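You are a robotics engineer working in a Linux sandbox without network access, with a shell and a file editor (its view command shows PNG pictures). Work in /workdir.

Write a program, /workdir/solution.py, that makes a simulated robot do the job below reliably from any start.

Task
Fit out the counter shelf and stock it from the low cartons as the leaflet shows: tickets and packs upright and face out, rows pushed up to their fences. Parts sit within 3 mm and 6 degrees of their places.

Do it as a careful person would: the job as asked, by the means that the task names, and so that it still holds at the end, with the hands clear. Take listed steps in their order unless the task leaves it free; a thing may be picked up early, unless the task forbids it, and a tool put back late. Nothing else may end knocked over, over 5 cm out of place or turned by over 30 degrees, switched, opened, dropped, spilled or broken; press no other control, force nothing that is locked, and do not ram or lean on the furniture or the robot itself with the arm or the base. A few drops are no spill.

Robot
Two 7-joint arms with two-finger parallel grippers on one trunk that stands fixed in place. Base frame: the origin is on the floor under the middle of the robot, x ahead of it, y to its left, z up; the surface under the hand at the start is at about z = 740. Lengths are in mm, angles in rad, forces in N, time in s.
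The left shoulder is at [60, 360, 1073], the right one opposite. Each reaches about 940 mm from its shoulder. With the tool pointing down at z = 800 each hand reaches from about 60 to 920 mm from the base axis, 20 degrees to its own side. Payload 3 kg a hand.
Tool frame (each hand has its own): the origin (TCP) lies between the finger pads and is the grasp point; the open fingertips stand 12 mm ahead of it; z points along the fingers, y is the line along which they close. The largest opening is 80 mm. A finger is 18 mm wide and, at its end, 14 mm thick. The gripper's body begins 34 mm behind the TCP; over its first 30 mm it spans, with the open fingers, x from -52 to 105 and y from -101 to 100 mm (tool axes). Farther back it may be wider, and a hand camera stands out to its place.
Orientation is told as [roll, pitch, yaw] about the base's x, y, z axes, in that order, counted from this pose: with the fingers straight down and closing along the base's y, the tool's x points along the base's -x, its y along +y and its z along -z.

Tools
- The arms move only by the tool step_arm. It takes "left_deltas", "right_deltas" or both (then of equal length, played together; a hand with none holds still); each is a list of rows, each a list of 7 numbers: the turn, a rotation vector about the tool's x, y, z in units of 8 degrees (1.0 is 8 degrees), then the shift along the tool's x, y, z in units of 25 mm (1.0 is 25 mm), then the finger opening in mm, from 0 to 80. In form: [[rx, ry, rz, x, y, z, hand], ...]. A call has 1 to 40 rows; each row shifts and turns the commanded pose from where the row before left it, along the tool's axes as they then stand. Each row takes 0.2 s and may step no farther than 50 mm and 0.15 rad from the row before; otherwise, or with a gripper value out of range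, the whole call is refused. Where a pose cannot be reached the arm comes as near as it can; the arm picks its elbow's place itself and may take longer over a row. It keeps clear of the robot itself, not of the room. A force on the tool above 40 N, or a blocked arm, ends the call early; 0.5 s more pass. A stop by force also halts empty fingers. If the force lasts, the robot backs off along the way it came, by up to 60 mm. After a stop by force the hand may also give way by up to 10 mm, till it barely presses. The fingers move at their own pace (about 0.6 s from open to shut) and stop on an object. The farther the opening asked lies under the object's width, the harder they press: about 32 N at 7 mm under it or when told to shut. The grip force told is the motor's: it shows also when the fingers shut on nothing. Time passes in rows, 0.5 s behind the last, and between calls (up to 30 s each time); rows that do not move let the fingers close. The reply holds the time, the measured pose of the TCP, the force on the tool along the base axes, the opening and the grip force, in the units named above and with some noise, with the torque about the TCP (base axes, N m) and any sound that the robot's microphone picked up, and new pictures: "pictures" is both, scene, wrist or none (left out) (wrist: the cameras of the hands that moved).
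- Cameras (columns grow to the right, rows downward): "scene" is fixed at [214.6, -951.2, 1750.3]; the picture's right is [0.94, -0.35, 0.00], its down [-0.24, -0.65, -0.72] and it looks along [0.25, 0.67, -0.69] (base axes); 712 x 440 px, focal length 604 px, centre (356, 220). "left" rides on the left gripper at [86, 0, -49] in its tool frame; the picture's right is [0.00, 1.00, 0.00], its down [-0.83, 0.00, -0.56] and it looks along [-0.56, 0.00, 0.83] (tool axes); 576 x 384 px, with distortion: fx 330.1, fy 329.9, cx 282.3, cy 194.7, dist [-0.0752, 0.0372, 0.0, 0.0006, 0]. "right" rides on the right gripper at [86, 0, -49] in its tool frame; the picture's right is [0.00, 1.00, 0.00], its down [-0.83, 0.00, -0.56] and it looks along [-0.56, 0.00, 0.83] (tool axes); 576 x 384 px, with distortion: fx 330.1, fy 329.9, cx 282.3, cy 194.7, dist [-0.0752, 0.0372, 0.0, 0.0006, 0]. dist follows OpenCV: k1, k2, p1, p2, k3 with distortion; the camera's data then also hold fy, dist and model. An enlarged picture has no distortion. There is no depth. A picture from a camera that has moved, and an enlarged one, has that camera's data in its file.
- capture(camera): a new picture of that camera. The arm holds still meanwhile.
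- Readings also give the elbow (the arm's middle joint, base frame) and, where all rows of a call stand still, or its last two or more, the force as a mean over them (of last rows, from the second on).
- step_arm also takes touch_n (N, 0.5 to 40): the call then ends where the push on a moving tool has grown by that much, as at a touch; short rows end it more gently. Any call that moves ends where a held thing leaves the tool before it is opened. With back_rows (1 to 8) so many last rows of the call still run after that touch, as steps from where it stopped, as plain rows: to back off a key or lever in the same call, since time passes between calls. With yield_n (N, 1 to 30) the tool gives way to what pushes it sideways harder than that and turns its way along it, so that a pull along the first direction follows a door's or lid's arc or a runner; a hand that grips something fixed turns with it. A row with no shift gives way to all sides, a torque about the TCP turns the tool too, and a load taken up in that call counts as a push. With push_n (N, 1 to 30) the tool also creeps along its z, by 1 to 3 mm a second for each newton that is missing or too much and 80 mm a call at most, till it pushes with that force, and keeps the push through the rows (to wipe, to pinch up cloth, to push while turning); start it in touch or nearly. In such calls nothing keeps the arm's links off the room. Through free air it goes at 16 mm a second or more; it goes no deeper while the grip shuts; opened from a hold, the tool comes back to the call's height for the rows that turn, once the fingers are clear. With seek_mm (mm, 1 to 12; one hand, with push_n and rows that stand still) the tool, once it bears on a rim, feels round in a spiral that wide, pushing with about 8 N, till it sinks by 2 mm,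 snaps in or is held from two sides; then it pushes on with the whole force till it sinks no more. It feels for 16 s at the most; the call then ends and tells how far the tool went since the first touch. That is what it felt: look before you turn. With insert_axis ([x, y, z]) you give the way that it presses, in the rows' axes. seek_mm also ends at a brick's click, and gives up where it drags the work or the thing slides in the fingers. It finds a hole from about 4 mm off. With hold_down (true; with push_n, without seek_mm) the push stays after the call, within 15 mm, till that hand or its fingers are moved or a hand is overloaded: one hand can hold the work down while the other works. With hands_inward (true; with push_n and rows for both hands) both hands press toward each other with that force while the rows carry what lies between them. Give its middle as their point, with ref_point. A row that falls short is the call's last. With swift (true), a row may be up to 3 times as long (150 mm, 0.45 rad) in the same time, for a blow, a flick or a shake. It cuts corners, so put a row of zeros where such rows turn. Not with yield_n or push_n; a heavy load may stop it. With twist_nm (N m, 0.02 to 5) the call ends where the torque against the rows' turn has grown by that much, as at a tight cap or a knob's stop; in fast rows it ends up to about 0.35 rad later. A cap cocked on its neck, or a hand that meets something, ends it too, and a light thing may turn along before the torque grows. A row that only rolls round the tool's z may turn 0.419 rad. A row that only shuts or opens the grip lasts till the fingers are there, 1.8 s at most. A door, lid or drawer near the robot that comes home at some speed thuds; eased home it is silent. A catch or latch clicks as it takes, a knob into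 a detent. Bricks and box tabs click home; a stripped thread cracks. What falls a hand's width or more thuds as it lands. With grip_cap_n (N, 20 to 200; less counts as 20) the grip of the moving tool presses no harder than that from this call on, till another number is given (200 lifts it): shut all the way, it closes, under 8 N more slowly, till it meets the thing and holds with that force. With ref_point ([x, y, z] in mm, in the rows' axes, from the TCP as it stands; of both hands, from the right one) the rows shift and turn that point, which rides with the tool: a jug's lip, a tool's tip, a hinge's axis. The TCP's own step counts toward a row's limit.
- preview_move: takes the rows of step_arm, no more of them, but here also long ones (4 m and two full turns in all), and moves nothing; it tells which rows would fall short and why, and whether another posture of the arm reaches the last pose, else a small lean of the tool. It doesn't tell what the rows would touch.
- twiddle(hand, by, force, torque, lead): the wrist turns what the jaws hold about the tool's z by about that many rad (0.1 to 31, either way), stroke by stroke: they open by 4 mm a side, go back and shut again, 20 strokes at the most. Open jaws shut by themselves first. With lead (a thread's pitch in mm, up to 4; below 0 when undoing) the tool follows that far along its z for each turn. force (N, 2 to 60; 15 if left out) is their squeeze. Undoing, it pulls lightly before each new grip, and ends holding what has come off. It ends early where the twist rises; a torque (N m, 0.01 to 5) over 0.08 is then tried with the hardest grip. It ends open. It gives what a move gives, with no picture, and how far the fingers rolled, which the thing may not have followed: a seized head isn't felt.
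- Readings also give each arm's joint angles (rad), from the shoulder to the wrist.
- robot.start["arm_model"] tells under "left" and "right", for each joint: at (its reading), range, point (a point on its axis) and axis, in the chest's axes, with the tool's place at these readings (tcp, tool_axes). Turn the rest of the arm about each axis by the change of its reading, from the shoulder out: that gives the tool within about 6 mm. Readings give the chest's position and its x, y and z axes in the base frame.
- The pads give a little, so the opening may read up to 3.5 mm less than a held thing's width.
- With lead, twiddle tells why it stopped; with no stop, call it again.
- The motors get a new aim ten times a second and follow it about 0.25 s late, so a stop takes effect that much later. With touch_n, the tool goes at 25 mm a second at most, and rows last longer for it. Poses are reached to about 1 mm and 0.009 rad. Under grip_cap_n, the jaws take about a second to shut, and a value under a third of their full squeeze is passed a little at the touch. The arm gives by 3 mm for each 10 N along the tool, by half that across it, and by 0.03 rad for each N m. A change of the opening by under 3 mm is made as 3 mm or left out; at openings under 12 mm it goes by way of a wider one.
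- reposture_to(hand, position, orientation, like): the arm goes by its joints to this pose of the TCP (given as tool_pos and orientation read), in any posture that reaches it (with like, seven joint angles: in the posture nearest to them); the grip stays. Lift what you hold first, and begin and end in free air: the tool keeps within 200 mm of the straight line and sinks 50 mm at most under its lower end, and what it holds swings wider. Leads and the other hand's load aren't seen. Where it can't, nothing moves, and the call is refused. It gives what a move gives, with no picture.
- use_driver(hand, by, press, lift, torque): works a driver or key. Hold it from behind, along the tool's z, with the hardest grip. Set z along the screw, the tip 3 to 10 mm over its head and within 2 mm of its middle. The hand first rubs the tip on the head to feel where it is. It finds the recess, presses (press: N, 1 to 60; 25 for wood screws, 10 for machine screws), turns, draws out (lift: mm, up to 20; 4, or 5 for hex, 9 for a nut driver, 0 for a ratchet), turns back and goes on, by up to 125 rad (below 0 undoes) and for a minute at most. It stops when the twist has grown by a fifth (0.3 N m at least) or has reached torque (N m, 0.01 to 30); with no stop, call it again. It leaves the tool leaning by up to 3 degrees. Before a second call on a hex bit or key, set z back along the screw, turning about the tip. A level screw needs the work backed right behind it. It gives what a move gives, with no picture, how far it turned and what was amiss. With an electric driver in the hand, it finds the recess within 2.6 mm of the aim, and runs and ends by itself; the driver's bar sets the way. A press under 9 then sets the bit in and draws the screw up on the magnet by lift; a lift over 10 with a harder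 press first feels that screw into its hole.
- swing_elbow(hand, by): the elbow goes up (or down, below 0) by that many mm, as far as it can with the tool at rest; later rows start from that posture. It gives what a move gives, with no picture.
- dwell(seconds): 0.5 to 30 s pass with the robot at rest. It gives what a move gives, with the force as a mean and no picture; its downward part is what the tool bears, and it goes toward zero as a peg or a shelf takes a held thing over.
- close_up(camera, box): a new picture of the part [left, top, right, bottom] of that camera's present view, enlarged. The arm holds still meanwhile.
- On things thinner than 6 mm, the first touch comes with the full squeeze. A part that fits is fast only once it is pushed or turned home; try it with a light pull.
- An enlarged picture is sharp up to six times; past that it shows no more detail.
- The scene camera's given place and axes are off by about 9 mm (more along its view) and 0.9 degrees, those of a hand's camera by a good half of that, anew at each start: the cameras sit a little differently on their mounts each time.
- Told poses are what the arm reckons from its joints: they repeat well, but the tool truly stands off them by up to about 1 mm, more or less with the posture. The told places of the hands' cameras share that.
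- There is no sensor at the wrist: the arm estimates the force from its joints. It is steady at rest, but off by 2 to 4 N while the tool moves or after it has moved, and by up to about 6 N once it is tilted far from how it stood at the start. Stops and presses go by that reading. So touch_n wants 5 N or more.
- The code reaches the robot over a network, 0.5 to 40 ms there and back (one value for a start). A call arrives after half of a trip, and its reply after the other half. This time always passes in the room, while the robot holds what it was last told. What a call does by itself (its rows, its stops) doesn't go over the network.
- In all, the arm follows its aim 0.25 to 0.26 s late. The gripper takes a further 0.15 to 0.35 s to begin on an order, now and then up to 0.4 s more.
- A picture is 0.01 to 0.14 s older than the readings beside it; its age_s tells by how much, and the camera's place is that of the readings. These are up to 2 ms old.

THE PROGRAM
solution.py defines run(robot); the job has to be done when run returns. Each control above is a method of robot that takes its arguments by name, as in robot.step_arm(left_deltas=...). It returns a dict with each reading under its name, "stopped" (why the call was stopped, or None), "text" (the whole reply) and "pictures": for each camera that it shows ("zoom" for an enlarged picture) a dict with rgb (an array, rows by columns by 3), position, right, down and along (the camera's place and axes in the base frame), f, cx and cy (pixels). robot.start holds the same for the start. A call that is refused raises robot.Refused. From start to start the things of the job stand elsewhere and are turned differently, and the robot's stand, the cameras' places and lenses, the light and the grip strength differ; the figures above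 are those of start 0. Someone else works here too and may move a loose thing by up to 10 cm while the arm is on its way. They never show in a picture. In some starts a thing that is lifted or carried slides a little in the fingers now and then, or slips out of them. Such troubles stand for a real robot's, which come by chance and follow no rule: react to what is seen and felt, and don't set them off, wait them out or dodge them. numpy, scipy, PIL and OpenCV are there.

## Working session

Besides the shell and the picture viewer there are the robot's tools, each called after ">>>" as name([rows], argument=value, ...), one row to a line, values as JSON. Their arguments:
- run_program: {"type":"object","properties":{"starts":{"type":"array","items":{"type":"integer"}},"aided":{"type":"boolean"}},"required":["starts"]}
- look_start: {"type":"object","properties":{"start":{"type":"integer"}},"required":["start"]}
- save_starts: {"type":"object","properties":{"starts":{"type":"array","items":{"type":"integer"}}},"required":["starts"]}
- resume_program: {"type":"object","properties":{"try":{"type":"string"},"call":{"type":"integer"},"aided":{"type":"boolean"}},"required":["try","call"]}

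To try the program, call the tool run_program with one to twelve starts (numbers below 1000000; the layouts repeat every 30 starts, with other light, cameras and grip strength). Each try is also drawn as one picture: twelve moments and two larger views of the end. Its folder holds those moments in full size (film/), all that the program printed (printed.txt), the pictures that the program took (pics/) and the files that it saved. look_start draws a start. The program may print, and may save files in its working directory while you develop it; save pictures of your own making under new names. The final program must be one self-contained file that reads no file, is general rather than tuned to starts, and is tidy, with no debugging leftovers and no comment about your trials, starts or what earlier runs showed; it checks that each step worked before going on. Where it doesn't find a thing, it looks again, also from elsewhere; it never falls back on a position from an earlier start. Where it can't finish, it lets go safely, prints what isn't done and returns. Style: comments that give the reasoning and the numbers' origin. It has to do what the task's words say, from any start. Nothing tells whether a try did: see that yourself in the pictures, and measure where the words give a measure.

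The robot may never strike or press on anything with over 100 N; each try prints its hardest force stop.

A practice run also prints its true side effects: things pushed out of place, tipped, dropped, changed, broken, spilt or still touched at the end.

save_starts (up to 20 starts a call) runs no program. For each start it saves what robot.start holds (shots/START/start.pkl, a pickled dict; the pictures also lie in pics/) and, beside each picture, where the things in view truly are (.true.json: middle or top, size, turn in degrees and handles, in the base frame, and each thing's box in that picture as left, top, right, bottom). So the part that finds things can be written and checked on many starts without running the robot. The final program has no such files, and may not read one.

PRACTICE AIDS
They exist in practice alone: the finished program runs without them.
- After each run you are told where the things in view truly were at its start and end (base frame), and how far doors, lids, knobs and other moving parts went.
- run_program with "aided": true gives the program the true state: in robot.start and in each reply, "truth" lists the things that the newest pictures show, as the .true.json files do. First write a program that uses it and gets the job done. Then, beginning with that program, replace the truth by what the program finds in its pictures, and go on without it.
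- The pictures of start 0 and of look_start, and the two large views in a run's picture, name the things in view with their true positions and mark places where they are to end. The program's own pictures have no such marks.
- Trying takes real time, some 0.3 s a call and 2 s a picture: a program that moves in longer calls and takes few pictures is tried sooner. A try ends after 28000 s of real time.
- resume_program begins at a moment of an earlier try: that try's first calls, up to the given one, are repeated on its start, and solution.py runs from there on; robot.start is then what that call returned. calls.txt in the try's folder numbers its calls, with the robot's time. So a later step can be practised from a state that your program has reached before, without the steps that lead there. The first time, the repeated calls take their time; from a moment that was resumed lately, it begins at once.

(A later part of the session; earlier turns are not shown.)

```bash
cd /workdir && cat src/20_shelf.py src/30_things.py
```

```text
# ---------------------------------------------------------------- the shelf
# Its frame: the origin is the middle of the deck's front edge, x runs to the back wall and y
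# to the left. The sizes are those of the shelf itself, triangulated from hand camera pictures.

BENCH_Z = 740.0
DECK_Z = 768.0
DECK_DEPTH, SHELF_HALF = 150.0, 213.0
GROOVES, GROOVE_HALF = (204.0, 56.0, -56.0, -204.0), 2.6
LANES = (130.0, 0.0, -130.0)
RAIL = (-8.2, -4.3)                       # the pale front rail; the fences go in just behind it
HOLDER_X, HOLDER_Z = -27.3, -3.0          # middle of a ticket holder's mouth
HOLDER_OUTER, HOLDER_INNER = (5.15, 43.85), (2.1, 40.8)
WALL_HEIGHT = 58.0
DECK_TINT = (0.97, 1.0, 1.09)             # its grey, as a camera without a colour cast sees it
PLAN_MM = 2.0                             # size of a pixel in views from above


def shelf_edges():
    """Points along the shelf's sharp top edges, the way from bright to dark at each, and
    whether the wall under that edge is pale, so that it can be mistaken for the top."""
    points, normals, pale = [], [], []

    def rectangle(x0, x1, y0, y1, z, is_pale, sign=1, sides=4):
        for a, b, normal in [((x0, y0), (x0, y1), (-1, 0)), ((x1, y0), (x1, y1), (1, 0)),
                             ((x0, y0), (x1, y0), (0, -1)), ((x0, y1), (x1, y1), (0, 1))][:sides]:
            if a[0] == b[0] == DECK_DEPTH:      # in the back wall's shade
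                continue
            count = max(1, int(np.hypot(*np.subtract(a, b)) / 4))
            for point in np.linspace(a, b, count + 2)[1:-1]:
                points.append([*point, z])
                normals.append([sign * normal[0], sign * normal[1], 0])
                pale.append(is_pale)

    for left, right, lane in zip(GROOVES, GROOVES[1:], LANES):
        span = (right + GROOVE_HALF, left - GROOVE_HALF)
        rectangle(0, DECK_DEPTH, *span, 0, False)
        rectangle(*RAIL, *span, 0, True, sides=2)
        for (dx, dy), sign in ((HOLDER_OUTER, 1), (HOLDER_INNER, -1)):
            rectangle(HOLDER_X - dx, HOLDER_X + dx, lane - dy, lane + dy, HOLDER_Z, True, sign)
    return np.array(points), np.array(normals, float), np.array(pale)


EDGE_POINTS, EDGE_NORMALS, EDGE_PALE = shelf_edges()


def fittings(shelf):
    """Boxes round the front rail and the ticket holders."""
    return [(shelf @ Frame([np.mean(RAIL), 0, -6]), (3, SHELF_HALF, 7)),
            *((shelf @ Frame([HOLDER_X, y, HOLDER_Z - 5]), np.add([*HOLDER_OUTER, 5], 1)) for y in LANES)]


def shelf_shade(x, y):
    """The bare shelf's rough brightness from above."""
    shade = np.where((x > -34) & (x < DECK_DEPTH + 6) & (abs(y) < SHELF_HALF), 0.25, 0.5)
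    shade[(x > RAIL[1]) & (x < DECK_DEPTH + 6) & (abs(y) < GROOVES[0] + GROOVE_HALF)] = 0.05
    for left, right in zip(GROOVES, GROOVES[1:]):
        shade[(x > 0) & (x < DECK_DEPTH) & (y > right + GROOVE_HALF) & (y < left - GROOVE_HALF)] = 0.33
    shade[(x > RAIL[0]) & (x < RAIL[1]) & (abs(y) < SHELF_HALF)] = 0.75
    for lane in LANES:
        for (dx, dy), value in ((HOLDER_OUTER, 0.75), (HOLDER_INNER, 0.15)):
            shade[(abs(x - HOLDER_X) < dx) & (abs(y - lane) < dy)] = value
    return shade.astype(np.float32)


def grid(xs, ys, z=0.0):
    x, y = np.meshgrid(xs, ys, indexing="ij")
    return np.stack([x, y, np.full(x.shape, z)], -1)


def band_pass(image):
    return cv2.GaussianBlur(image, (0, 0), 0.8) - cv2.GaussianBlur(image, (0, 0), 3)


def match_shelf(picture, guess, reach, yaws, scales):
    """Slides the shelf's pattern over the picture, laid flat at the deck's height round the
    guess. The scale is searched too, because the camera may sit off along its view.
    Returns the correlation, points of the shelf and the pixels where they are seen."""
    xs = np.arange(-90 - reach, 210 + reach, PLAN_MM)
    ys = np.arange(-260 - reach, 260 + reach, PLAN_MM)
    plan, seen = picture.sample(picture.grey, guess(grid(xs, ys)))
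    seen = cv2.erode(seen.astype(np.float32), np.ones((9, 9)))
    plan = np.tanh(band_pass(plan) / 12) * seen
    fine = grid(np.arange(-90.5, 209, 1.0), np.arange(-260.5, 259, 1.0))
    best = (-1.0,)
    for yaw in yaws:
        for scale in scales:
            local = Frame.at(yaw=-yaw)(fine) / scale
            pattern = band_pass(cv2.resize(shelf_shade(local[..., 0], local[..., 1]), None,
                                           fx=1 / PLAN_MM, fy=1 / PLAN_MM,
                                           interpolation=cv2.INTER_AREA))
            pattern /= np.linalg.norm(pattern)
            _, score, _, (j, i) = cv2.minMaxLoc(cv2.matchTemplate(plan, pattern, cv2.TM_CCORR))
            if score > best[0]:
                best = (score, i, j, yaw, scale, pattern)
    score, i, j, yaw, scale, pattern = best
    window = np.s_[i:i + pattern.shape[0], j:j + pattern.shape[1]]
    score /= np.linalg.norm(plan[window]) * np.linalg.norm(pattern * seen[window]) + 1e-9
    found = guess @ Frame.at(i * PLAN_MM - reach, j * PLAN_MM - reach, 0, yaw)
    points = grid(np.linspace(-30, 140, 6), np.linspace(-200, 200, 11)).reshape(-1, 3)
    pixels = picture.project(found(points * scale))
    keep = picture.inside(pixels)
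    return score, points[keep], pixels[keep]


def edge_profiles(picture, image, points, along, outward, reach):
    """The image's slope across modelled edges, reach pixels to either side. Returns the edges'
    pixels, their outward normals in the picture, the offsets and the slopes at them."""
    pixels = picture.project(points)
    tangent = unit(picture.project(points + 0.5 * along) - pixels)
    normal = tangent[:, ::-1] * [-1, 1]
    normal *= np.sign(np.sum((picture.project(points + 0.5 * outward) - pixels) * normal, 1))[:, None]
    offsets = np.arange(-reach - 3, reach + 3.01, 0.25)
    where = (pixels[:, None, None] + normal[:, None, None] * offsets[:, None, None]
             + tangent[:, None, None] * np.array([-1.0, 0, 1])[:, None])
    profile = map_coordinates(image, [where[..., 1], where[..., 0]], order=1, mode="nearest")
    slope = 4 * gaussian_filter1d(profile.mean(2), 3, axis=1, order=1)
    within = abs(offsets) <= reach
    return pixels, normal, offsets[within], slope[:, within]


def peaks(offsets, values):
    """Each row's highest value and its place between the samples; 0 if it lies at an end."""
    rows, top = np.arange(len(values)), values.argmax(1)
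    k = np.clip(top, 1, len(offsets) - 2)
    a, b, c = values[rows, k - 1], values[rows, k], values[rows, k + 1]
    between = np.clip(0.5 * (a - c) / np.minimum(a - 2 * b + c, -1e-9), -1, 1)
    return offsets[k] + between * (offsets[1] - offsets[0]), np.where(top == k, b, 0)


def trace_shelf(picture, shelf, reach, boxes=()):
    """Finds the shelf's edges near where they are expected: (points, pixels, normals)."""
    points, outward = shelf(EDGE_POINTS), EDGE_NORMALS @ shelf.axes.T
    pixels, normal, offsets, slope = edge_profiles(
        picture, picture.grey, points, np.cross(outward, UP), outward, reach)
    offset, strength = peaks(offsets, -slope)
    # A pale wall that shows only a few pixels wide would blur into the top and shift its edge.
    facing = np.sum((picture.eye - points) * outward, 1) > 0
    wall = abs(np.sum((picture.project(points - 8 * UP) - pixels) * normal, 1))
    good = (picture.inside(pixels, 6) & (strength > 3) & ~(EDGE_PALE & facing & (wall < 5))
            & ~hidden(picture.eye, points, [*picture.fingers(), *boxes]))
    return EDGE_POINTS[good], (pixels + normal * offset[:, None])[good], normal[good]


def tempered(misses, scale):
    """Residuals whose squares give Cauchy's loss, so that false edges count for little."""
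    return np.sign(misses) * np.sqrt(np.log1p((misses / scale) ** 2))


MOUNT_SPREAD = np.array([4, 4, 9, 0.008, 0.008, 0.008])   # the stated play of a camera's mount


def fit_mount(arm, misses):
    """Fits the arm's camera mount and its shelf frame so that misses(mount, shelf, bleed)
    vanish. Bleed is how many pixels bright faces spread into dark ones."""
    def residuals(x):
        return np.concatenate([misses(x[:6], Frame.at(*x[6:10]), x[10]), x[:6] / MOUNT_SPREAD,
                               [(x[8] - DECK_Z) / 0.5, (x[10] - 0.2) / 0.2]])

    start = [*arm.mount, *arm.shelf.origin, arm.shelf.yaw, 0.2]
    x = least_squares(residuals, start, x_scale=[*MOUNT_SPREAD, 4, 4, 4, 0.01, 1]).x
    arm.mount, arm.shelf, arm.bleed = x[:6], Frame.at(*x[6:10]), x[10]


def fit_matches(arm, matches):
    fit_mount(arm, lambda mount, shelf, _: np.concatenate(
        [(picture.project(shelf(points), mount) - pixels).ravel() / 6
         for picture, points, pixels in matches]))


def fit_edges(arm, pictures):
    """Refines mount and shelf on the edges; returns the worst picture's median miss (pixels)."""
    for reach in (5, 3, 2):
        traces = [(picture, *trace_shelf(picture, arm.shelf, reach)) for picture in pictures]

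        def misses(mount, shelf, bleed):
            return [np.sum((picture.project(shelf(points), mount) - pixels) * normals, 1) + bleed
                    for picture, points, pixels, normals in traces]

        fit_mount(arm, lambda *x: 0.4 * tempered(np.concatenate(misses(*x)), 0.2 * reach))
    return max(np.median(abs(miss)) if len(miss) > 40 else np.inf
               for miss in misses(arm.mount, arm.shelf, arm.bleed))


def shelf_in(picture, boxes):
    """The shelf's frame as one close picture shows it. This takes out what the arm's reckoning
    is off by in its present posture."""
    arm, shelf = picture.arm, picture.arm.shelf
    spread = np.array([0.8, 0.8, 0.5, 0.002])
    pivot = Frame(picture.tool.origin)

    def moved(x):
        return pivot @ Frame.at(*x) @ pivot.inverse() @ arm.shelf

    for reach in (5, 2):
        points, pixels, normals = trace_shelf(picture, shelf, reach, boxes)

        def residuals(x):
            miss = np.sum((picture.project(moved(x)(points)) - pixels) * normals, 1) + arm.bleed
            return np.concatenate([0.6 * tempered(miss, 0.25 * reach), x / spread])

        shelf = moved(least_squares(residuals, np.zeros(4), x_scale=spread).x)
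    return shelf


def calibrate(arm):
    """Finds the bare shelf, and from views of it at several turns of the wrist finds how the
    hand's camera sits: an error of the mount turns with the hand, the shelf does not."""
    side = arm.side
    for x, y in ((430, 200), (520, 120), (340, 260)):
        arm.move(hand(x, 40 + side * y, 1130, pitch=0.2))
        picture = arm.look()
        arm.shelf = Frame.at(x + 100, 40, DECK_Z)
        score, *match = match_shelf(picture, arm.shelf, 260, np.radians(np.arange(-12, 13, 1.5)),
                                    np.arange(0.955, 1.05, 0.015))
        if score > 0.35:
            break
    else:
        raise Trouble("the shelf was not found")
    matches = [(picture, *match)]
    fit_matches(arm, matches)
    for view in (hand(0, side * 150, 910, side * 1.1), hand(50, side * 100, 900),
                 hand(-10, side * 110, 910, pitch=0.45), hand(10, side * 60, 880, -side * 1.57)):
        arm.move(arm.shelf.at_height(0) @ view)
        picture = arm.look()
        score, *match = match_shelf(picture, arm.shelf, 30, np.radians([-1.5, -0.75, 0, 0.75, 1.5]),
                                    np.arange(0.955, 1.05, 0.015))
        if score > 0.25:
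            matches.append((picture, *match))
            fit_matches(arm, matches)
    if len(matches) < 4 or fit_edges(arm, [match[0] for match in matches]) > 0.6:
        raise Trouble(f"the {arm.name} camera could not be calibrated on the shelf")
    deck, seen = picture.sample(picture.rgb, arm.shelf(grid(np.arange(10, 140, 5), np.arange(-200, 200, 5))))
    arm.cast = np.median(deck[seen], 0) / np.median(deck[seen][:, 1]) / DECK_TINT


# ---------------------------------------------------------------- the loose things
# A thing's frame: the origin is the middle of its top and y runs along it. Its face is toward
# -x, so that it faces out when it is turned like the shelf.

RACK_Z, CARTON_Z = 746.0, 744.0           # the floors that the things stand on at first
RAILS_Z, RACK_HALF = 756.0, (54.5, 223.0) # the top of the rack, and half its width and length
RACK_SLOTS = 31.0 * np.arange(-1.5, 2)    # across it; each lies between two rails 6 mm wide
PACK_ROUNDING = 7.0                       # radius of a pack's long edges
GENTLE, FIRM = 20, 200                    # the lowest cap on the grip's force, and none
PATTERN_MM = 0.5
HALF_TURN = Frame.at(yaw=np.pi)


def bar(half_length, half_width, y=0.0, point=0.0):
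    """The outline of a bar along y, with ends that are pointed by so much."""
    half = np.array([[-half_width, half_length], [0, half_length + point], [half_width, half_length]])
    return np.vstack([half, -half]) + [0, y]


def oval(half_length, half_width, y):
    turn = np.linspace(0, 2 * np.pi, 24, endpoint=False)
    return np.transpose([half_width * np.cos(turn), y + half_length * np.sin(turn)])


class Kind:
    """A kind of thing: its size, and the patches (colour, outline) that it shows from above."""

    def __init__(self, name, length, thickness, height, *patches, lettered=False):
        self.name, self.length, self.thickness, self.height = name, length, thickness, height
        self.is_pack, self.lettered = thickness > 10, lettered
        self.squeeze = GENTLE if self.is_pack else FIRM
        self.span = 80 if self.is_pack else height + 8       # the opening that goes round top and foot
        self.end = patches[0][1][:, 1].max()
        self.colours = [colour for colour, _ in patches]
        self.blur = 1.6 if self.is_pack else 1.0
        half = np.ceil(np.array([thickness, length]) / 2 + 6)
        self.grid = grid(*(np.arange(-h, h + 0.1, PATTERN_MM) for h in half))
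        self.kernels = np.dstack([self.kernel(outline + half) for _, outline in patches]) / len(patches)

    def box(self, frame, margin=2.0):
        """The box (frame of its middle, half sizes) round a thing of this kind."""
        return (frame @ Frame([0, 0, -self.height / 2]),
                np.array([self.thickness, self.length, self.height]) / 2 + margin)

    def kernel(self, outline):
        """Weights that answer 1 to a patch of this outline and 0 to an even ground. The ends count
        as much as the long sides, since they alone tell where a thin plate is along its slot."""
        fine = np.zeros(np.multiply(self.grid.shape[:2], 5), np.float32)
        cv2.fillPoly(fine, [np.int32(np.round(outline[:, ::-1] * 5 / PATTERN_MM + 2))], 1.0)
        mask = cv2.resize(fine, None, fx=0.2, fy=0.2, interpolation=cv2.INTER_AREA)
        bends = [gaussian_filter(mask, self.blur / PATTERN_MM, order) for order in ((2, 0), (0, 2))]
        return sum(bend / np.sum(bend * mask) for bend in bends) / 2


# The colours and outlines are as a hand camera sees them from 155 mm straight above. Rounded
# things look a little smaller from there than they are.
WHITE = (225, 225, 230)
DIVIDER = Kind("divider", 149, 4, 56, ((76, 88, 165), bar(69.3, 2)))
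LONG_FENCE = Kind("long fence", 142, 3, 43, (WHITE, bar(71, 1.5)))
SHORT_FENCE = Kind("short fence", 106, 3, 43, (WHITE, bar(53, 1.5)))
BLUE_TICKET = Kind("blue ticket", 80, 3, 51, ((84, 113, 180), bar(40, 1.5)))
YELLOW_TICKET = Kind("yellow ticket", 80, 3, 51, ((238, 214, 108), bar(40, 1.5)))
PURPLE_TICKET = Kind("purple ticket", 80, 3, 51, ((128, 103, 172), bar(40, 1.5)))
TRAVEL = Kind("travel pack", 130, 36, 64, ((37, 47, 147), bar(40, 14.5, point=18)),
              ((175, 192, 225), oval(9, 6, 29.2)))
POCKET = Kind("pocket pack", 100, 34, 66, ((39, 42, 106), bar(27, 14, point=15)),
              ((212, 195, 95), oval(7.5, 6.5, 24.3)), ((228, 228, 220), oval(8, 7, 0)),
              ((165, 190, 230), oval(7.5, 6.5, -23.8)))
LAVENDER = Kind("lavender pack", 136, 30, 86, ((150, 120, 215), bar(45, 12, point=13)),
                ((220, 210, 240), bar(19.3, 2.8, -19.8)), lettered=True)
PACKS = (TRAVEL, POCKET, LAVENDER)
FENCES = (LONG_FENCE, SHORT_FENCE)
TICKETS = (BLUE_TICKET, YELLOW_TICKET, PURPLE_TICKET)
KINDS = (DIVIDER, *FENCES, *TICKETS, *PACKS)
CARTON = Kind("carton", 320, 160, 32, ((170, 125, 75), bar(160, 80)))


def likeness(rgb, colour):
    """From 0 to 1. Hue counts for more than brightness, which changes with the light. An
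    overexposed camera pales a colour, so that look of it counts too."""
    misses = []
    for shade in (np.float32(colour), np.minimum(1.6 * np.float32(colour), 255)):
        off = np.log(rgb + 8) - np.log(shade + 8)
        hue = np.sum((off - off.mean(-1, keepdims=True)) ** 2, -1)
        brighter = np.log(rgb + 8).mean(-1) - np.log(np.float32(colour) + 8).mean()
        misses.append(hue / 0.3 ** 2 + (np.minimum(brighter, 0) / 0.9) ** 2
                      + (np.maximum(brighter, 0) / 1.6) ** 2)
    return 1 / (1 + np.where(rgb.max(-1) > 245, np.minimum(*misses), misses[0])) ** 2


def lettering(picture, frame):
    """How much the brightness varies along the right half of a top. Letters make it vary; a
    streak of glare, which is just as white, does not."""
    band = picture.sample(picture.grey, frame(grid(np.arange(-2, 2.1), np.arange(-38, -2, 0.5))))[0]
    return np.mean(abs(gaussian_filter1d(band.mean(0), 1, order=1)))


def whole_plate(picture, kind, frame):
    """Whether the colour runs all along a plate's top, which tells it from a shorter plate, and
    stops at both sides, which tells it from the edge of a lying one. A short fence must also show
    both its ends, or it is part of a long one."""
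    xs, ys = np.array([-7, 0, 7]), kind.end * np.linspace(-0.9, 0.9, 24)
    left, middle, right = likeness(picture.sample(picture.rgb, frame(grid(xs, ys)))[0], kind.colours[0])
    ys = kind.end * np.array([1, 1, -1, -1]) + [-2, 2, 2, -2]
    shades = np.log(picture.sample(picture.rgb, frame(grid([-0.5, 0, 0.5], ys)))[0].mean(0) + 8)
    return (np.sort(middle)[2] > 0.11 * np.median(middle)
            and max(np.median(left), np.median(right)) < 0.75 * np.median(middle)
            and (kind is not SHORT_FENCE or np.linalg.norm(shades[::2] - shades[1::2], axis=1).min() > 0.13))


def sightings(picture, kind, guess, reach, turn, count=1):
    """The best matches (score, frame) of a kind's top in a picture taken from above, within
    reach (along x and y) and turn of the guess, and at its height."""
    maps = np.dstack([likeness(picture.rgb, colour) for colour in kind.colours])
    mm = kind.blur
    half = int(kind.length / 2 / mm) + 8
    xs, ys = (mm * np.arange(-int(r / mm) - half, int(r / mm) + half + 1) for r in reach)
    plan = picture.sample(maps, guess(grid(xs, ys)))[0]
    yaws = np.linspace(-turn, turn, 2 * int(turn * kind.length / (4 * mm)) + 3)
    if kind.is_pack:
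        yaws = np.concatenate([yaws, yaws + np.pi])
    square = grid(*[mm * np.arange(-half, half + 1)] * 2)
    scores = []
    for yaw in yaws:
        where = np.float32((Frame.at(yaw=-yaw)(square) - kind.grid[0, 0]) / PATTERN_MM)
        turned = cv2.remap(kind.kernels, where[..., 1], where[..., 0], cv2.INTER_LINEAR)
        scores.append(cv2.matchTemplate(plan, turned, cv2.TM_CCORR))
    best, which = np.max(scores, 0), np.argmax(scores, 0)

    def refined(start):
        def placed(x):
            return start @ Frame.at(x[0], x[1], 0, x[2] / 50)

        fit = minimize(lambda x: -np.vdot(picture.sample(maps, placed(x)(kind.grid))[0], kind.kernels),
                       np.zeros(3), method="Nelder-Mead",
                       options=dict(initial_simplex=0.7 * np.eye(4, 3), xatol=0.03, fatol=1))
        return -fit.fun, placed(fit.x)

    found = []
    for _ in range(count):
        i, j = np.unravel_index(best.argmax(), best.shape)
        score, frame = refined(guess @ Frame.at(xs[i + half], ys[j + half], 0, yaws[which[i, j]]))
        if kind.lettered and lettering(picture, frame @ HALF_TURN) > lettering(picture, frame):
            score, frame = refined(frame @ HALF_TURN)
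        found.append((score, frame))
        di, dj = int((kind.thickness / 2 + 14) / mm), int(0.6 * kind.length / mm)
        best[max(i - di, 0):i + di, max(j - dj, 0):j + dj] = -1
    return sorted(found, key=lambda sighting: -sighting[0])


def genuine(picture, kind, score, frame):
    """Whether a sighting is of this kind, and not of one that looks somewhat like it."""
    if not kind.is_pack:
        return score > 0.24 and whole_plate(picture, kind, frame)
    return score > 0.18 and all(
        score > sightings(picture, other, frame.shifted(UP * (other.height - kind.height)),
                          (12, 16), 0.1)[0][0]
        for other in PACKS if other is not kind)
```

```bash
cd /workdir && cat src/40_handling.py src/45_finding.py
```

```text
# ---------------------------------------------------------------- taking and setting down

SEAT_DEPTH = 12.0          # every slot's floor lies this far under the deck
FINGER_GAP = 16.5          # a finger's thickness, and room to open a little
SAG = 15.0                 # a thing may have slid down this far and still be held
VIEW_HEIGHT = 155.0        # the longest thing just fills a picture from here
CARRY_PACE = 25.0          # mm a row

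# What a hand holds: the tool's pose in the thing's frame, the opening, and where it came from.
Load = namedtuple("Load", "kind grip width home")


def grip_on(arm, kind, along=0.0):
    """The tool's pose in the frame of a thing that it holds by its faces, with the camera to the
    arm's own side. A pack is taken high, so that the gripper clears the taller packs beside it."""
    depth = 14 if not kind.is_pack else 8 if kind is LAVENDER else 6
    return hand(0, arm.side * along, -depth, -arm.side * np.pi / 2)


def leaning(kind, angle):
    """A pack's frame, in its upright one, once it has rolled back by this angle on the rounded
    edge of its foot."""
    centre = np.array([kind.thickness / 2 - PACK_ROUNDING, 0, PACK_ROUNDING - kind.height])
    return Frame(centre + [PACK_ROUNDING * angle, 0, 0]) @ Frame.at(pitch=angle) @ Frame(-centre)


def inspect(arm, kind, frame, reach=(22, 40)):
    """An upright thing's frame, measured from straight above, where an error in its height does
    not shift it. None if no such thing stands within reach of the frame."""
    for _ in range(4):
        picture = arm.look_down(frame.origin + VIEW_HEIGHT * UP, wrap(frame.yaw, np.pi))
        score, seen = sightings(picture, kind, frame, reach, 0.15)[0]
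        log('see', kind.name, arm.robot.n, round(score, 2), seen.origin, round(np.degrees(seen.yaw), 1), true_of(arm, kind, seen))
        off, frame = abs((frame.inverse() @ seen).origin), seen
        if off[0] < kind.thickness / 6 + 2 and off[1] < 8:
            break
    return frame if score > 0.35 * kind.is_pack and genuine(picture, kind, score, frame) else None


def gauge(arm, kind, place):
    """How far a plate's top stands beside its place, and how far above it. The first shows from
    straight above; the second by how much the top shifts when it is seen from one side."""
    across, slopes = [], []
    for aside in (0, 60 * np.sign(place.axes[:, 0] @ (arm.shoulder + [550, 0, 0] - place.origin))):
        picture = arm.look_down(place([aside, 0, VIEW_HEIGHT]), wrap(place.yaw, np.pi))
        guess = place @ Frame([across[0] if across else 0, 0, 0])
        score, seen = sightings(picture, kind, guess, (7, 1), 0.03)[0]
        log('placed', arm.robot.n, round(score, 2), (place.inverse() @ seen).origin, true_of(arm, kind, seen))
        if score < 0.12:
            raise Astray("it does not stand in its slot", kind, place)
        across.append((place.inverse() @ seen).origin[0])
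        eye = place.inverse()(picture.eye)
        slopes.append((across[-1] - eye[0]) / eye[2])
    high = (across[1] - across[0]) / (slopes[1] - slopes[0])
    log('GAUGE', kind.name, round(across[0] - high * slopes[0], 1), round(high, 1))
    return across[0], high


def close_on(arm, load, force):
    """Shuts the fingers and checks by their opening that they hold the load."""
    arm.grip(0, grip_cap_n=force)
    if not -2 < arm.width - load.width < 2 + 2.5 * load.kind.is_pack:      # a pack may stand a little askew
        raise Astray("the fingers did not close on it", load.kind, arm.pose @ load.grip.inverse())
    arm.load = load


def take(arm, kind, frame, grip):
    """Grips an upright thing by its faces and eases it off its floor."""
    grasp = frame @ grip
    arm.opening = kind.thickness + (7 if kind.is_pack else 9)
    arm.move(*arm.way_to(grasp.at_height(frame.origin[2] + 55), frame.origin[2] + 55))
    arm.feel(grasp, touch_n=8)
    short = arm.pose.origin - grasp.origin
    if np.linalg.norm(short) > 4:
        raise Astray("the fingers did not get round it", kind, frame)
    close_on(arm, Load(kind, grip.shifted(short[2] * UP), kind.thickness, frame), kind.squeeze)
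    arm.move(arm.pose.shifted(15 * UP), pace=5)


def carry(arm, place):
    """Lifts the load clear of everything that stands, and takes it across to above the place."""
    kind, grip = arm.load.kind, arm.load.grip
    tallest = DECK_Z + (kind.height if kind.is_pack else DIVIDER.height - SEAT_DEPTH)
    up, *across, _ = arm.way_to(place @ grip, tallest + SAG + kind.height + grip.origin[2])
    arm.move(up, pace=CARRY_PACE)
    arm.move(*across, pace=CARRY_PACE)


def lower(arm, place, *via):
    """Lowers the load till it bears on something; returns how far above its place that is."""
    goal = place @ arm.load.grip
    near = min(SAG, arm.pose.origin[2] - goal.origin[2] + 3)
    arm.touch_down(*(goal.shifted(shift) for shift in (*via, near * UP, -4 * UP)))
    log('touch', arm.pose.origin - goal.origin)
    return arm.pose.origin[2] - goal.origin[2]


def let_go(arm, *via):
    """Opens no wider than needed, so as to touch no neighbour, and rises clear."""
    arm.load = None
    arm.grip(max(12, arm.width + 3.2))
    arm.move(*via, [arm.pose, *via][-1].at_height(arm.pose.origin[2] + 42), pace=7)


def stand(arm, place, room, slack=0.0):
    """Sets the pack down, coming in from a little behind so as not to graze what is in front.
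    If the row in front stands back by some slack, the pack's foot first shoves it up."""
    behind = place.shifted([slack, 0, 0])
    carry(arm, behind.shifted([room, 0, 0]))
    sag = lower(arm, behind, [room, 0, SAG + 8])
    if sag > SAG + 3:
        raise Trouble("something is in the way where it is to stand")
    if slack:
        skim = place.shifted((sag + 3) * UP) @ arm.load.grip
        arm.feel(arm.pose.shifted(3 * UP), skim.shifted([-1.5, 0, 0]), pace=2, touch_n=8)
        lower(arm, place)
    if place.axes[0, 2] < 0.1:
        return let_go(arm)
    # Once the front finger is above the row, the rear one tips the leaning pack forward.
    above = (place @ arm.load.grip).shifted(max(15, sag) * UP)
    let_go(arm, *(above.shifted([-ahead, 0, ahead / 4]) for ahead in (0, 2, 4, 6)))


def slot_in(arm, place, attempts):
    """Lowers the plate into a slot; returns whether it is in. If it bears early it has met the rim,
    or it has slid in the fingers and is home already; feeling round for the slot settles both."""
    goal = place @ arm.load.grip
    for attempt in range(attempts):
        aside = (arm.pose.origin - goal.origin) * [attempt, attempt, 0]
        start = arm.pose.origin[2] - goal.origin[2] + 3 * attempt
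        if lower(arm, place.shifted(aside), start * UP) < 3:
            return True
        caught = arm.step([[0.0] * 6] * 3, push_n=8, seek_mm=3)
        high = arm.pose.origin[2] - goal.origin[2]
        log('SEEK', arm.pose.origin - goal.origin, caught)
        if not caught:    # then its press stays in the commanded pose, at 0.4 mm a newton
            arm.feel(arm.pose.shifted(0.4 * arm.force))
        if high < 3:
            return True
    return caught and high < SAG + 3


def nudge(arm, kind, place, lean):
    """Pushes a leaning plate's top slowly to its place with one finger, and no farther, or it
    would tip over to the other side. The tips stay above the lower plates beside it."""
    arm.opening = kind.thickness + 9
    start = place @ grip_on(arm, kind).at_height(7).shifted([lean, 0, 0])
    way = -place.axes[:, 0] * (lean + np.sign(lean) * 4.5)
    arm.move(*arm.way_to(start.shifted(15 * UP), place.origin[2] + 50))
    if not arm.feel(start, pace=6, touch_n=8):
        arm.feel(start.shifted(way), pace=1.2, touch_n=8)
    arm.move(start.shifted(0.7 * way + 2 * UP), start.shifted(0.7 * way + 25 * UP), pace=6)


def put_back(arm):
    """Returns the load to where it was taken from."""
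    home = arm.load.home
    carry(arm, home)
    if arm.load.kind.is_pack:
        lower(arm, home)
    else:
        slot_in(arm, home, 1)
    let_go(arm)


# ---------------------------------------------------------------- finding what has fallen
# A fallen thing may lie at any angle and height, so it is looked at from five points and the
# pose is sought that fits all five pictures. Such a pose is six numbers: the thing's middle, its
# yaw, the slope of its long axis and its lean about that axis.

VIEWS = ((0, 0), (120, 0), (0, 70), (-120, 0), (0, -70))
VIEWS_Z = 1000.0


def wrapper(kind, rows):
    """Points on a pack, from its middle, with their normals and their paleness. The section's
    shape, between an oval and a box, is the one that makes views from all sides agree."""
    paleness = 0.25 + 0.1 * np.array([[int(digit) for digit in row] for row in rows.split()])
    turn = np.linspace(-np.pi, np.pi, 721)
    half = np.array([kind.thickness - 3, 2, kind.height - 4]) / 2
    ring = np.transpose([np.sin(turn), 0 * turn, np.cos(turn)])
    ring /= np.linalg.norm(ring / half, 3.6, axis=1)[:, None]
    arc = np.cumsum(np.linalg.norm(np.diff(ring, axis=0), axis=1))
    count, across = paleness.shape
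    ring = ring[np.searchsorted(arc, np.arange(count) * arc[-1] / count)]
    points = ring[:, None] + np.outer(10 * (np.arange(across) - (across - 1) / 2), [0, 1, 0]) - UP
    return points.reshape(-1, 3), np.repeat(unit(ring * abs(ring) ** 1.6 / half ** 3.6), across, 0), paleness.ravel()


# How pale the packs' print is (green over blue, 0 to 9), read off hand camera pictures. Each
# group runs along the pack in steps of 10 mm; the groups go round it in steps of 5 mm, from the
# foot over the face and the top.
WRAPPERS = {
    TRAVEL: wrapper(TRAVEL, """
        334444476 113344465 211111222 111111111 111111111 222111111 553333332 663433333 662333333 652333334
        542323223 322223222 221112332 221111221 211111222 222222353 222222463 112222242 111222222 333333333
        555555555 555555555 555555555 333333333 222222223 433345555 555557777 777767777 777777777 545444444
        211111121 222222243"""),
    POCKET: wrapper(POCKET, """
        5557588 5547577 7445457 8767667 7777777 7787787 7777777 8888777 7888577 7888489 7888479 7888446
        5887334 3674455 3343333 4546466 5557588 4447376 4333334 4333334 4544454 4555554 4555553 3445553
        3445553 3555665 4554777 6666787 7777777 5665554 3333333 4447476"""),
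    LAVENDER: wrapper(LAVENDER, """
        4555544444 3444444433 4333344433 4444444444 4444444444 4444444444 4444444444 4444444444 5444454434
        4455554434 3344454444 3344444444 4455555544 4455555544 4444555544 4334444544 4333344444 4333334433
        3444444433 4555544444 3444444333 3333333333 3333333333 4443444444 4333444444 4444444443 4444444443
        4444444444 4444444444 4444445555 4544457776 5656558887 6777659997 8889869998 7888868888 4444444444
        3333333333 3444444333"""),
}


def closed(image, size):
    """The image with its dark gaps of up to this many pixels filled."""
    return cv2.morphologyEx(np.pad(image, size), cv2.MORPH_CLOSE, np.ones((size, size)))[size:-size, size:-size]


def features(picture, kind, boxes):
    """For each pixel: how surely it could be part of a thing of this kind, whether it is clear of
    the fingers and the boxes, and how pale it is. A pack is blue all over but for its print."""
    rgb = cv2.GaussianBlur(picture.rgb, (0, 0), 0.7) / np.float32(picture.arm.cast)
    red, green, blue = rgb.transpose(2, 0, 1) + 8
    if kind in FENCES:
        boxes = [*boxes, *fittings(picture.arm.shelf)]      # these have its colour
    pale, clear = np.clip(green / blue, 0.25, 1.15), picture.clear(boxes)
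    if kind.is_pack:
        purple = np.clip(((red - green) / np.maximum(blue - green, 1) - 0.05) / 0.2, 0, 1)
        body = np.clip((0.9 - pale) / 0.2, 0, 1) * (purple if kind is LAVENDER else 1 - 0.8 * purple)
        body = cv2.blur(body, (3, 3))
        label = closed(body * clear, 121) * np.interp(red / blue, [1.45, 1.75], [1, 0])     # not carton brown
        belongs = np.maximum(closed(body, 13), closed(label, 13))
    else:
        belongs = np.sqrt(likeness(rgb, kind.colours[0]))
    if kind in TICKETS:      # its print fills all of its face but a coloured border
        belongs = closed(belongs ** (2 if kind is YELLOW_TICKET else 1), 51)
    if kind in FENCES:       # as grey as the bench, but for a tinge of blue or the glare on it
        belongs *= np.maximum(np.interp(cv2.blur(blue / red, (3, 3)), [1.04, 1.1], [0.45, 1.15]),
                              np.interp(picture.rgb.min(2), [195, 235], [0, 1.15]))
    return np.dstack([belongs, clear, pale]).astype(np.float32)


def overhang(kind, slope, lean):
    """How far a thing reaches above and below its middle."""
    radius = PACK_ROUNDING * kind.is_pack
    return (radius + abs(np.sin(lean)) * (kind.thickness / 2 - radius) + 0.4 * kind.length * abs(np.sin(slope))
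            + abs(np.cos(lean)) * (kind.height / 2 - radius))


def heading(frame):
    """The yaw that a thing would have if it were stood up about its long axis."""
    return np.arctan2(-frame.axes[0, 1], frame.axes[1, 1])


def lean_of(frame):
    """How far a thing has tipped backward about its long axis."""
    return np.arctan2(-frame.axes[2, 0], frame.axes[2, 2])


def axes_of(poses):
    return Rotation.from_euler("ZXY", poses[..., 3:]).as_matrix()


def print_fit(views, kind, poses):
    """For each pose of a pack, the correlation of its print with the pictures, less what is too
    pale, too blue or no part of a pack at all."""
    points, normals, paleness = WRAPPERS[kind]
    turned = axes_of(poses).transpose(0, 2, 1)
    points, normals = poses[:, None, :3] + points @ turned, normals @ turned
    sums = 0
    for picture, image in views:
        values, inside = picture.sample(image, points)
        belongs, clear, pale = values.transpose(2, 0, 1)
        share = inside * clear * np.maximum(np.sum(unit(picture.eye - points) * normals, 2) - 0.3, 0) + 1e-6
        sums += np.array([np.sum(share * term, 1) for term in
                          (1, 1 - belongs, pale, paleness, pale ** 2, paleness ** 2, pale * paleness)])
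    foreign, a, b, aa, bb, ab = sums[1:] / sums[0]
    correlation = (ab - a * b) / np.sqrt((aa - a * a + 0.001) * (bb - b * b) + 1e-9)
    return (correlation * sums[0] / (sums[0] + 0.05 * len(paleness))
            - np.sqrt(aa - 2 * ab + bb) - foreign)


def outline_fit(views, kind, poses, gap):
    """For each pose, how well the pictures show its outline, sampled gap mm inside and outside."""
    middle = poses[:, None, :3]
    x, y, z = axes_of(poses).transpose(2, 0, 1)[:, :, None]
    radius = 0.4 * kind.thickness * kind.is_pack
    along = np.linspace(-1, 1, 6)[:, None] * kind.length * (0.25 if kind.is_pack else 0.4)
    across = np.array([-0.3, 0, 0.3])[:, None] * kind.height
    total, weight = 0, 1e-6
    for picture, image in views:
        normal = unit(np.cross(y, middle - picture.eye))
        edge = radius * normal + sum(axis * (size / 2 - radius) * np.sign(np.sum(axis * normal, 2, keepdims=True))
                                     for axis, size in ((x, kind.thickness), (z, kind.height)))
        rim = np.hstack([edge + along * y, y * kind.length / 2 + across * z])
        out = np.hstack([np.repeat(normal, 6, 1), np.repeat(y, 3, 1)])
        rim += 0.7 * out * (not kind.is_pack)        # its colour bleeds this far over a plate's edge
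        rim, out = np.hstack([rim, -rim]), gap * np.hstack([out, -out])
        (inner, a), (outer, b) = (picture.sample(image, middle + rim + way) for way in (-out, out))
        seen = a * b * inner[..., 1] * outer[..., 1]
        total, weight = total + seen * (inner[..., 0] - outer[..., 0]), weight + seen
    sides = np.add.reduceat(total, [0, 6, 9, 15], 1) / (np.add.reduceat(weight, [0, 6, 9, 15], 1) + 2)
    return sides @ [0.3, 0.1, 0.3, 0.1] if kind.is_pack else (sides.mean(1) + sides.min(1)) / 2


def pose_fit(views, kind, poses, gap):
    """Nothing sinks into the bench, and a plate does not float above the rack or the deck."""
    lowest = poses[:, 2] - overhang(kind, *poses[:, 4:].T)
    fit = outline_fit(views, kind, poses, gap) - 0.02 * np.maximum(BENCH_Z - 1 - lowest, 0) - 0.2 * abs(poses[:, 4])
    if kind.is_pack:
        return fit + print_fit(views, kind, poses)
    floor = np.where(views[0][0].arm.shelf.inverse()(poses[:, :3])[:, 0] > HOLDER_X - 6, DECK_Z, RAILS_Z)
    return 2 * fit - 0.04 * np.maximum(lowest - floor, 0)


def poses_of(pictures, kind, last, boxes):
    """The best fitting poses (score, frame of the middle) for things of this kind. Random poses,
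    most of them turned as the thing last was, climb to their best fit in ever sharper pictures."""
    random = np.random.default_rng(0)
    maps = [features(picture, kind, boxes) for picture in pictures]
    centre = last.origin[:2]
    poses = random.uniform([*centre - 120, BENCH_Z, 0, 0, -np.pi / 2],
                           [*centre + 120, DECK_Z, 0, 0, np.pi / 2], (600, 500, 6))
    poses[..., 2] += overhang(kind, 0, poses[..., 5])
    poses[..., 3] = heading(last) + 0.15 * random.standard_cauchy((600, 500)) + np.pi * (np.arange(500) % 2)
    fill = np.mean([picture.sample(cv2.GaussianBlur(image[..., 0] * image[..., 1], (0, 0), 6), poses[..., :3])[0]
                    for picture, image in zip(pictures, maps)], 0)
    poses = poses.reshape(-1, 6)[np.argsort(-(fill * random.random(fill.shape) ** 0.5).ravel())[:12000]]
    for gap, keep in ((6, 200), (4, 60), (3, 20)) if kind.is_pack else ((7, 300), (3, 80), (1.2, 20)):
        blur = (1.0 if kind.is_pack else 0.7) * gap
        views = [(picture, cv2.GaussianBlur(image, (0, 0), blur)) for picture, image in zip(pictures, maps)]
        scores = np.concatenate([pose_fit(views, kind, some, gap) for some in np.array_split(poses, 20)])
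        best = np.argsort(-scores)
        cells = np.round(poses[best] / [15, 25, 15, 0.5, 1, 0.6])      # the best of each cell goes on
        best = best[np.sort(np.unique(cells, axis=0, return_index=True)[1])[:keep]]
        poses, scores = poses[best], scores[best]
        for step in np.geomspace(0.8, 0.15, 16) * gap:
            moved = poses + random.normal(size=(600 // keep, *poses.shape)) * step * [1, 1, 1, 0.025, 0.02, 0.05]
            fits = pose_fit(views, kind, moved.reshape(-1, 6), gap).reshape(moved.shape[:2])
            better = fits.max(0) > scores
            poses[better] = moved[fits.argmax(0), np.arange(len(poses))][better]
            scores = np.maximum(scores, fits.max(0))
    found = []
    for i in np.argsort(-scores):
        if all(np.linalg.norm((poses[i, :3] - other.origin) * [1, 1, 0.3]) > 20 for _, other in found):
            found.append((scores[i], Frame(poses[i, :3], axes_of(poses[i]))))
    return found


def settled(kind, middle):
    """A plate that is nearly level, and nearly at the height of a floor, lies flat on that floor.
    A fence is seen less exactly than the others, since it is half clear."""
    for floor in np.array([BENCH_Z, RAILS_Z, DECK_Z]) + kind.thickness / 2:
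        if abs(middle.origin[2] - floor) < 4.5 and abs(middle.axes[2, 2]) < (0.35 if kind in FENCES else 0.13):
            return Frame.at(*middle.origin[:2], floor, heading(middle), np.sign(lean_of(middle)) * np.pi / 2)
    return middle


def right_way(pictures, kind, middle, last):
    """A plate's outline fits four ways. Its top is told by a divider's rounded corners, a fence's
    white stripe or a ticket's print; for the rest, a plate that falls does not spin round."""
    maps = [np.sqrt(likeness(picture.rgb / np.float32(picture.arm.cast), kind.colours[0])) for picture in pictures]
    end, top = kind.length / 2 - 2, kind.height / 2 - 2

    def colour(way, ys, z):
        return np.mean([picture.sample(image, way(grid([0], ys, z)))[0] for picture, image in zip(pictures, maps)])

    def odds(way):
        along = np.linspace(-0.8, 0.8, 20) * end
        if kind is DIVIDER:
            marks = -colour(way, [-end, end], top)
        elif kind in TICKETS:
            plain = colour(way, along, 2 - top)
            printed = plain - colour(way, along, 0)
            marks = plain - colour(way, along, top - 10) + (0.15 - printed) * np.sign(way.axes[2, 0])
        else:
            marks = colour(way, along, top)
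        log('way', way.axes[:, 1].round(1), way.axes[:, 2].round(1), round(marks, 2))
        return marks + way.axes[:, 1] @ last.axes[:, 1] + 3 * way.axes[2, 2] ** 5

    return max((middle @ Frame.at(yaw=yaw, pitch=pitch) for yaw in (0, np.pi) for pitch in (0, np.pi)), key=odds)


def find_rack(pictures, guess):
    """The rack is loose, and may have been shifted across or turned. Its rails are the reddest."""
    xs, ys, yaws = np.arange(-120, 120.1, 0.5), np.arange(-190, 191, 10), np.arange(-0.16, 0.161, 0.004)
    across = xs[abs(xs) < RACK_HALF[0] + 12]
    weights = np.interp(np.min(abs(across[:, None] - RACK_SLOTS), 1), [1, 3, 7, 9, 14], [-1.5, 1, 1, -1, 0])
    weights[abs(across) > RACK_HALF[0] + 1] = -1
    woods = [np.clip(np.subtract(*(picture.rgb / picture.arm.cast)[..., ::2].transpose(2, 0, 1)), 0, 120).astype(np.float32)
             for picture in pictures]

    def scores(yaw):
        points = (guess.at_height(RAILS_Z) @ Frame.at(yaw=yaw))(grid(xs, ys))
        profile = sum(np.prod(picture.sample(wood, points), 0).sum(1) for picture, wood in zip(pictures, woods))
        return np.correlate(profile, weights + 0.15)

    table = np.array([scores(yaw) for yaw in yaws])
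    i, j = np.unravel_index(table.argmax(), table.shape)
    return guess @ Frame.at(yaw=yaws[i]) @ Frame([xs[j] - across[0], 0, 0])


def look_round(arm, place):
    return [arm.look_down(np.array([*place.origin[:2] + shift, VIEWS_Z])) for shift in VIEWS]


def locate(pictures, kind, last, boxes):
    """The frame of a thing that lies near where it last was, and is none of these boxes; or None."""
    found = poses_of(pictures, kind, last, boxes)
    located(pictures[0].arm, kind, last, boxes, found)
    score, middle = found[0]
    if score < (0.4 if kind.is_pack else 0.22):
        return None
    if not kind.is_pack:
        middle = right_way(pictures, kind, settled(kind, middle), last)
    return middle @ Frame([0, 0, kind.height / 2])
```

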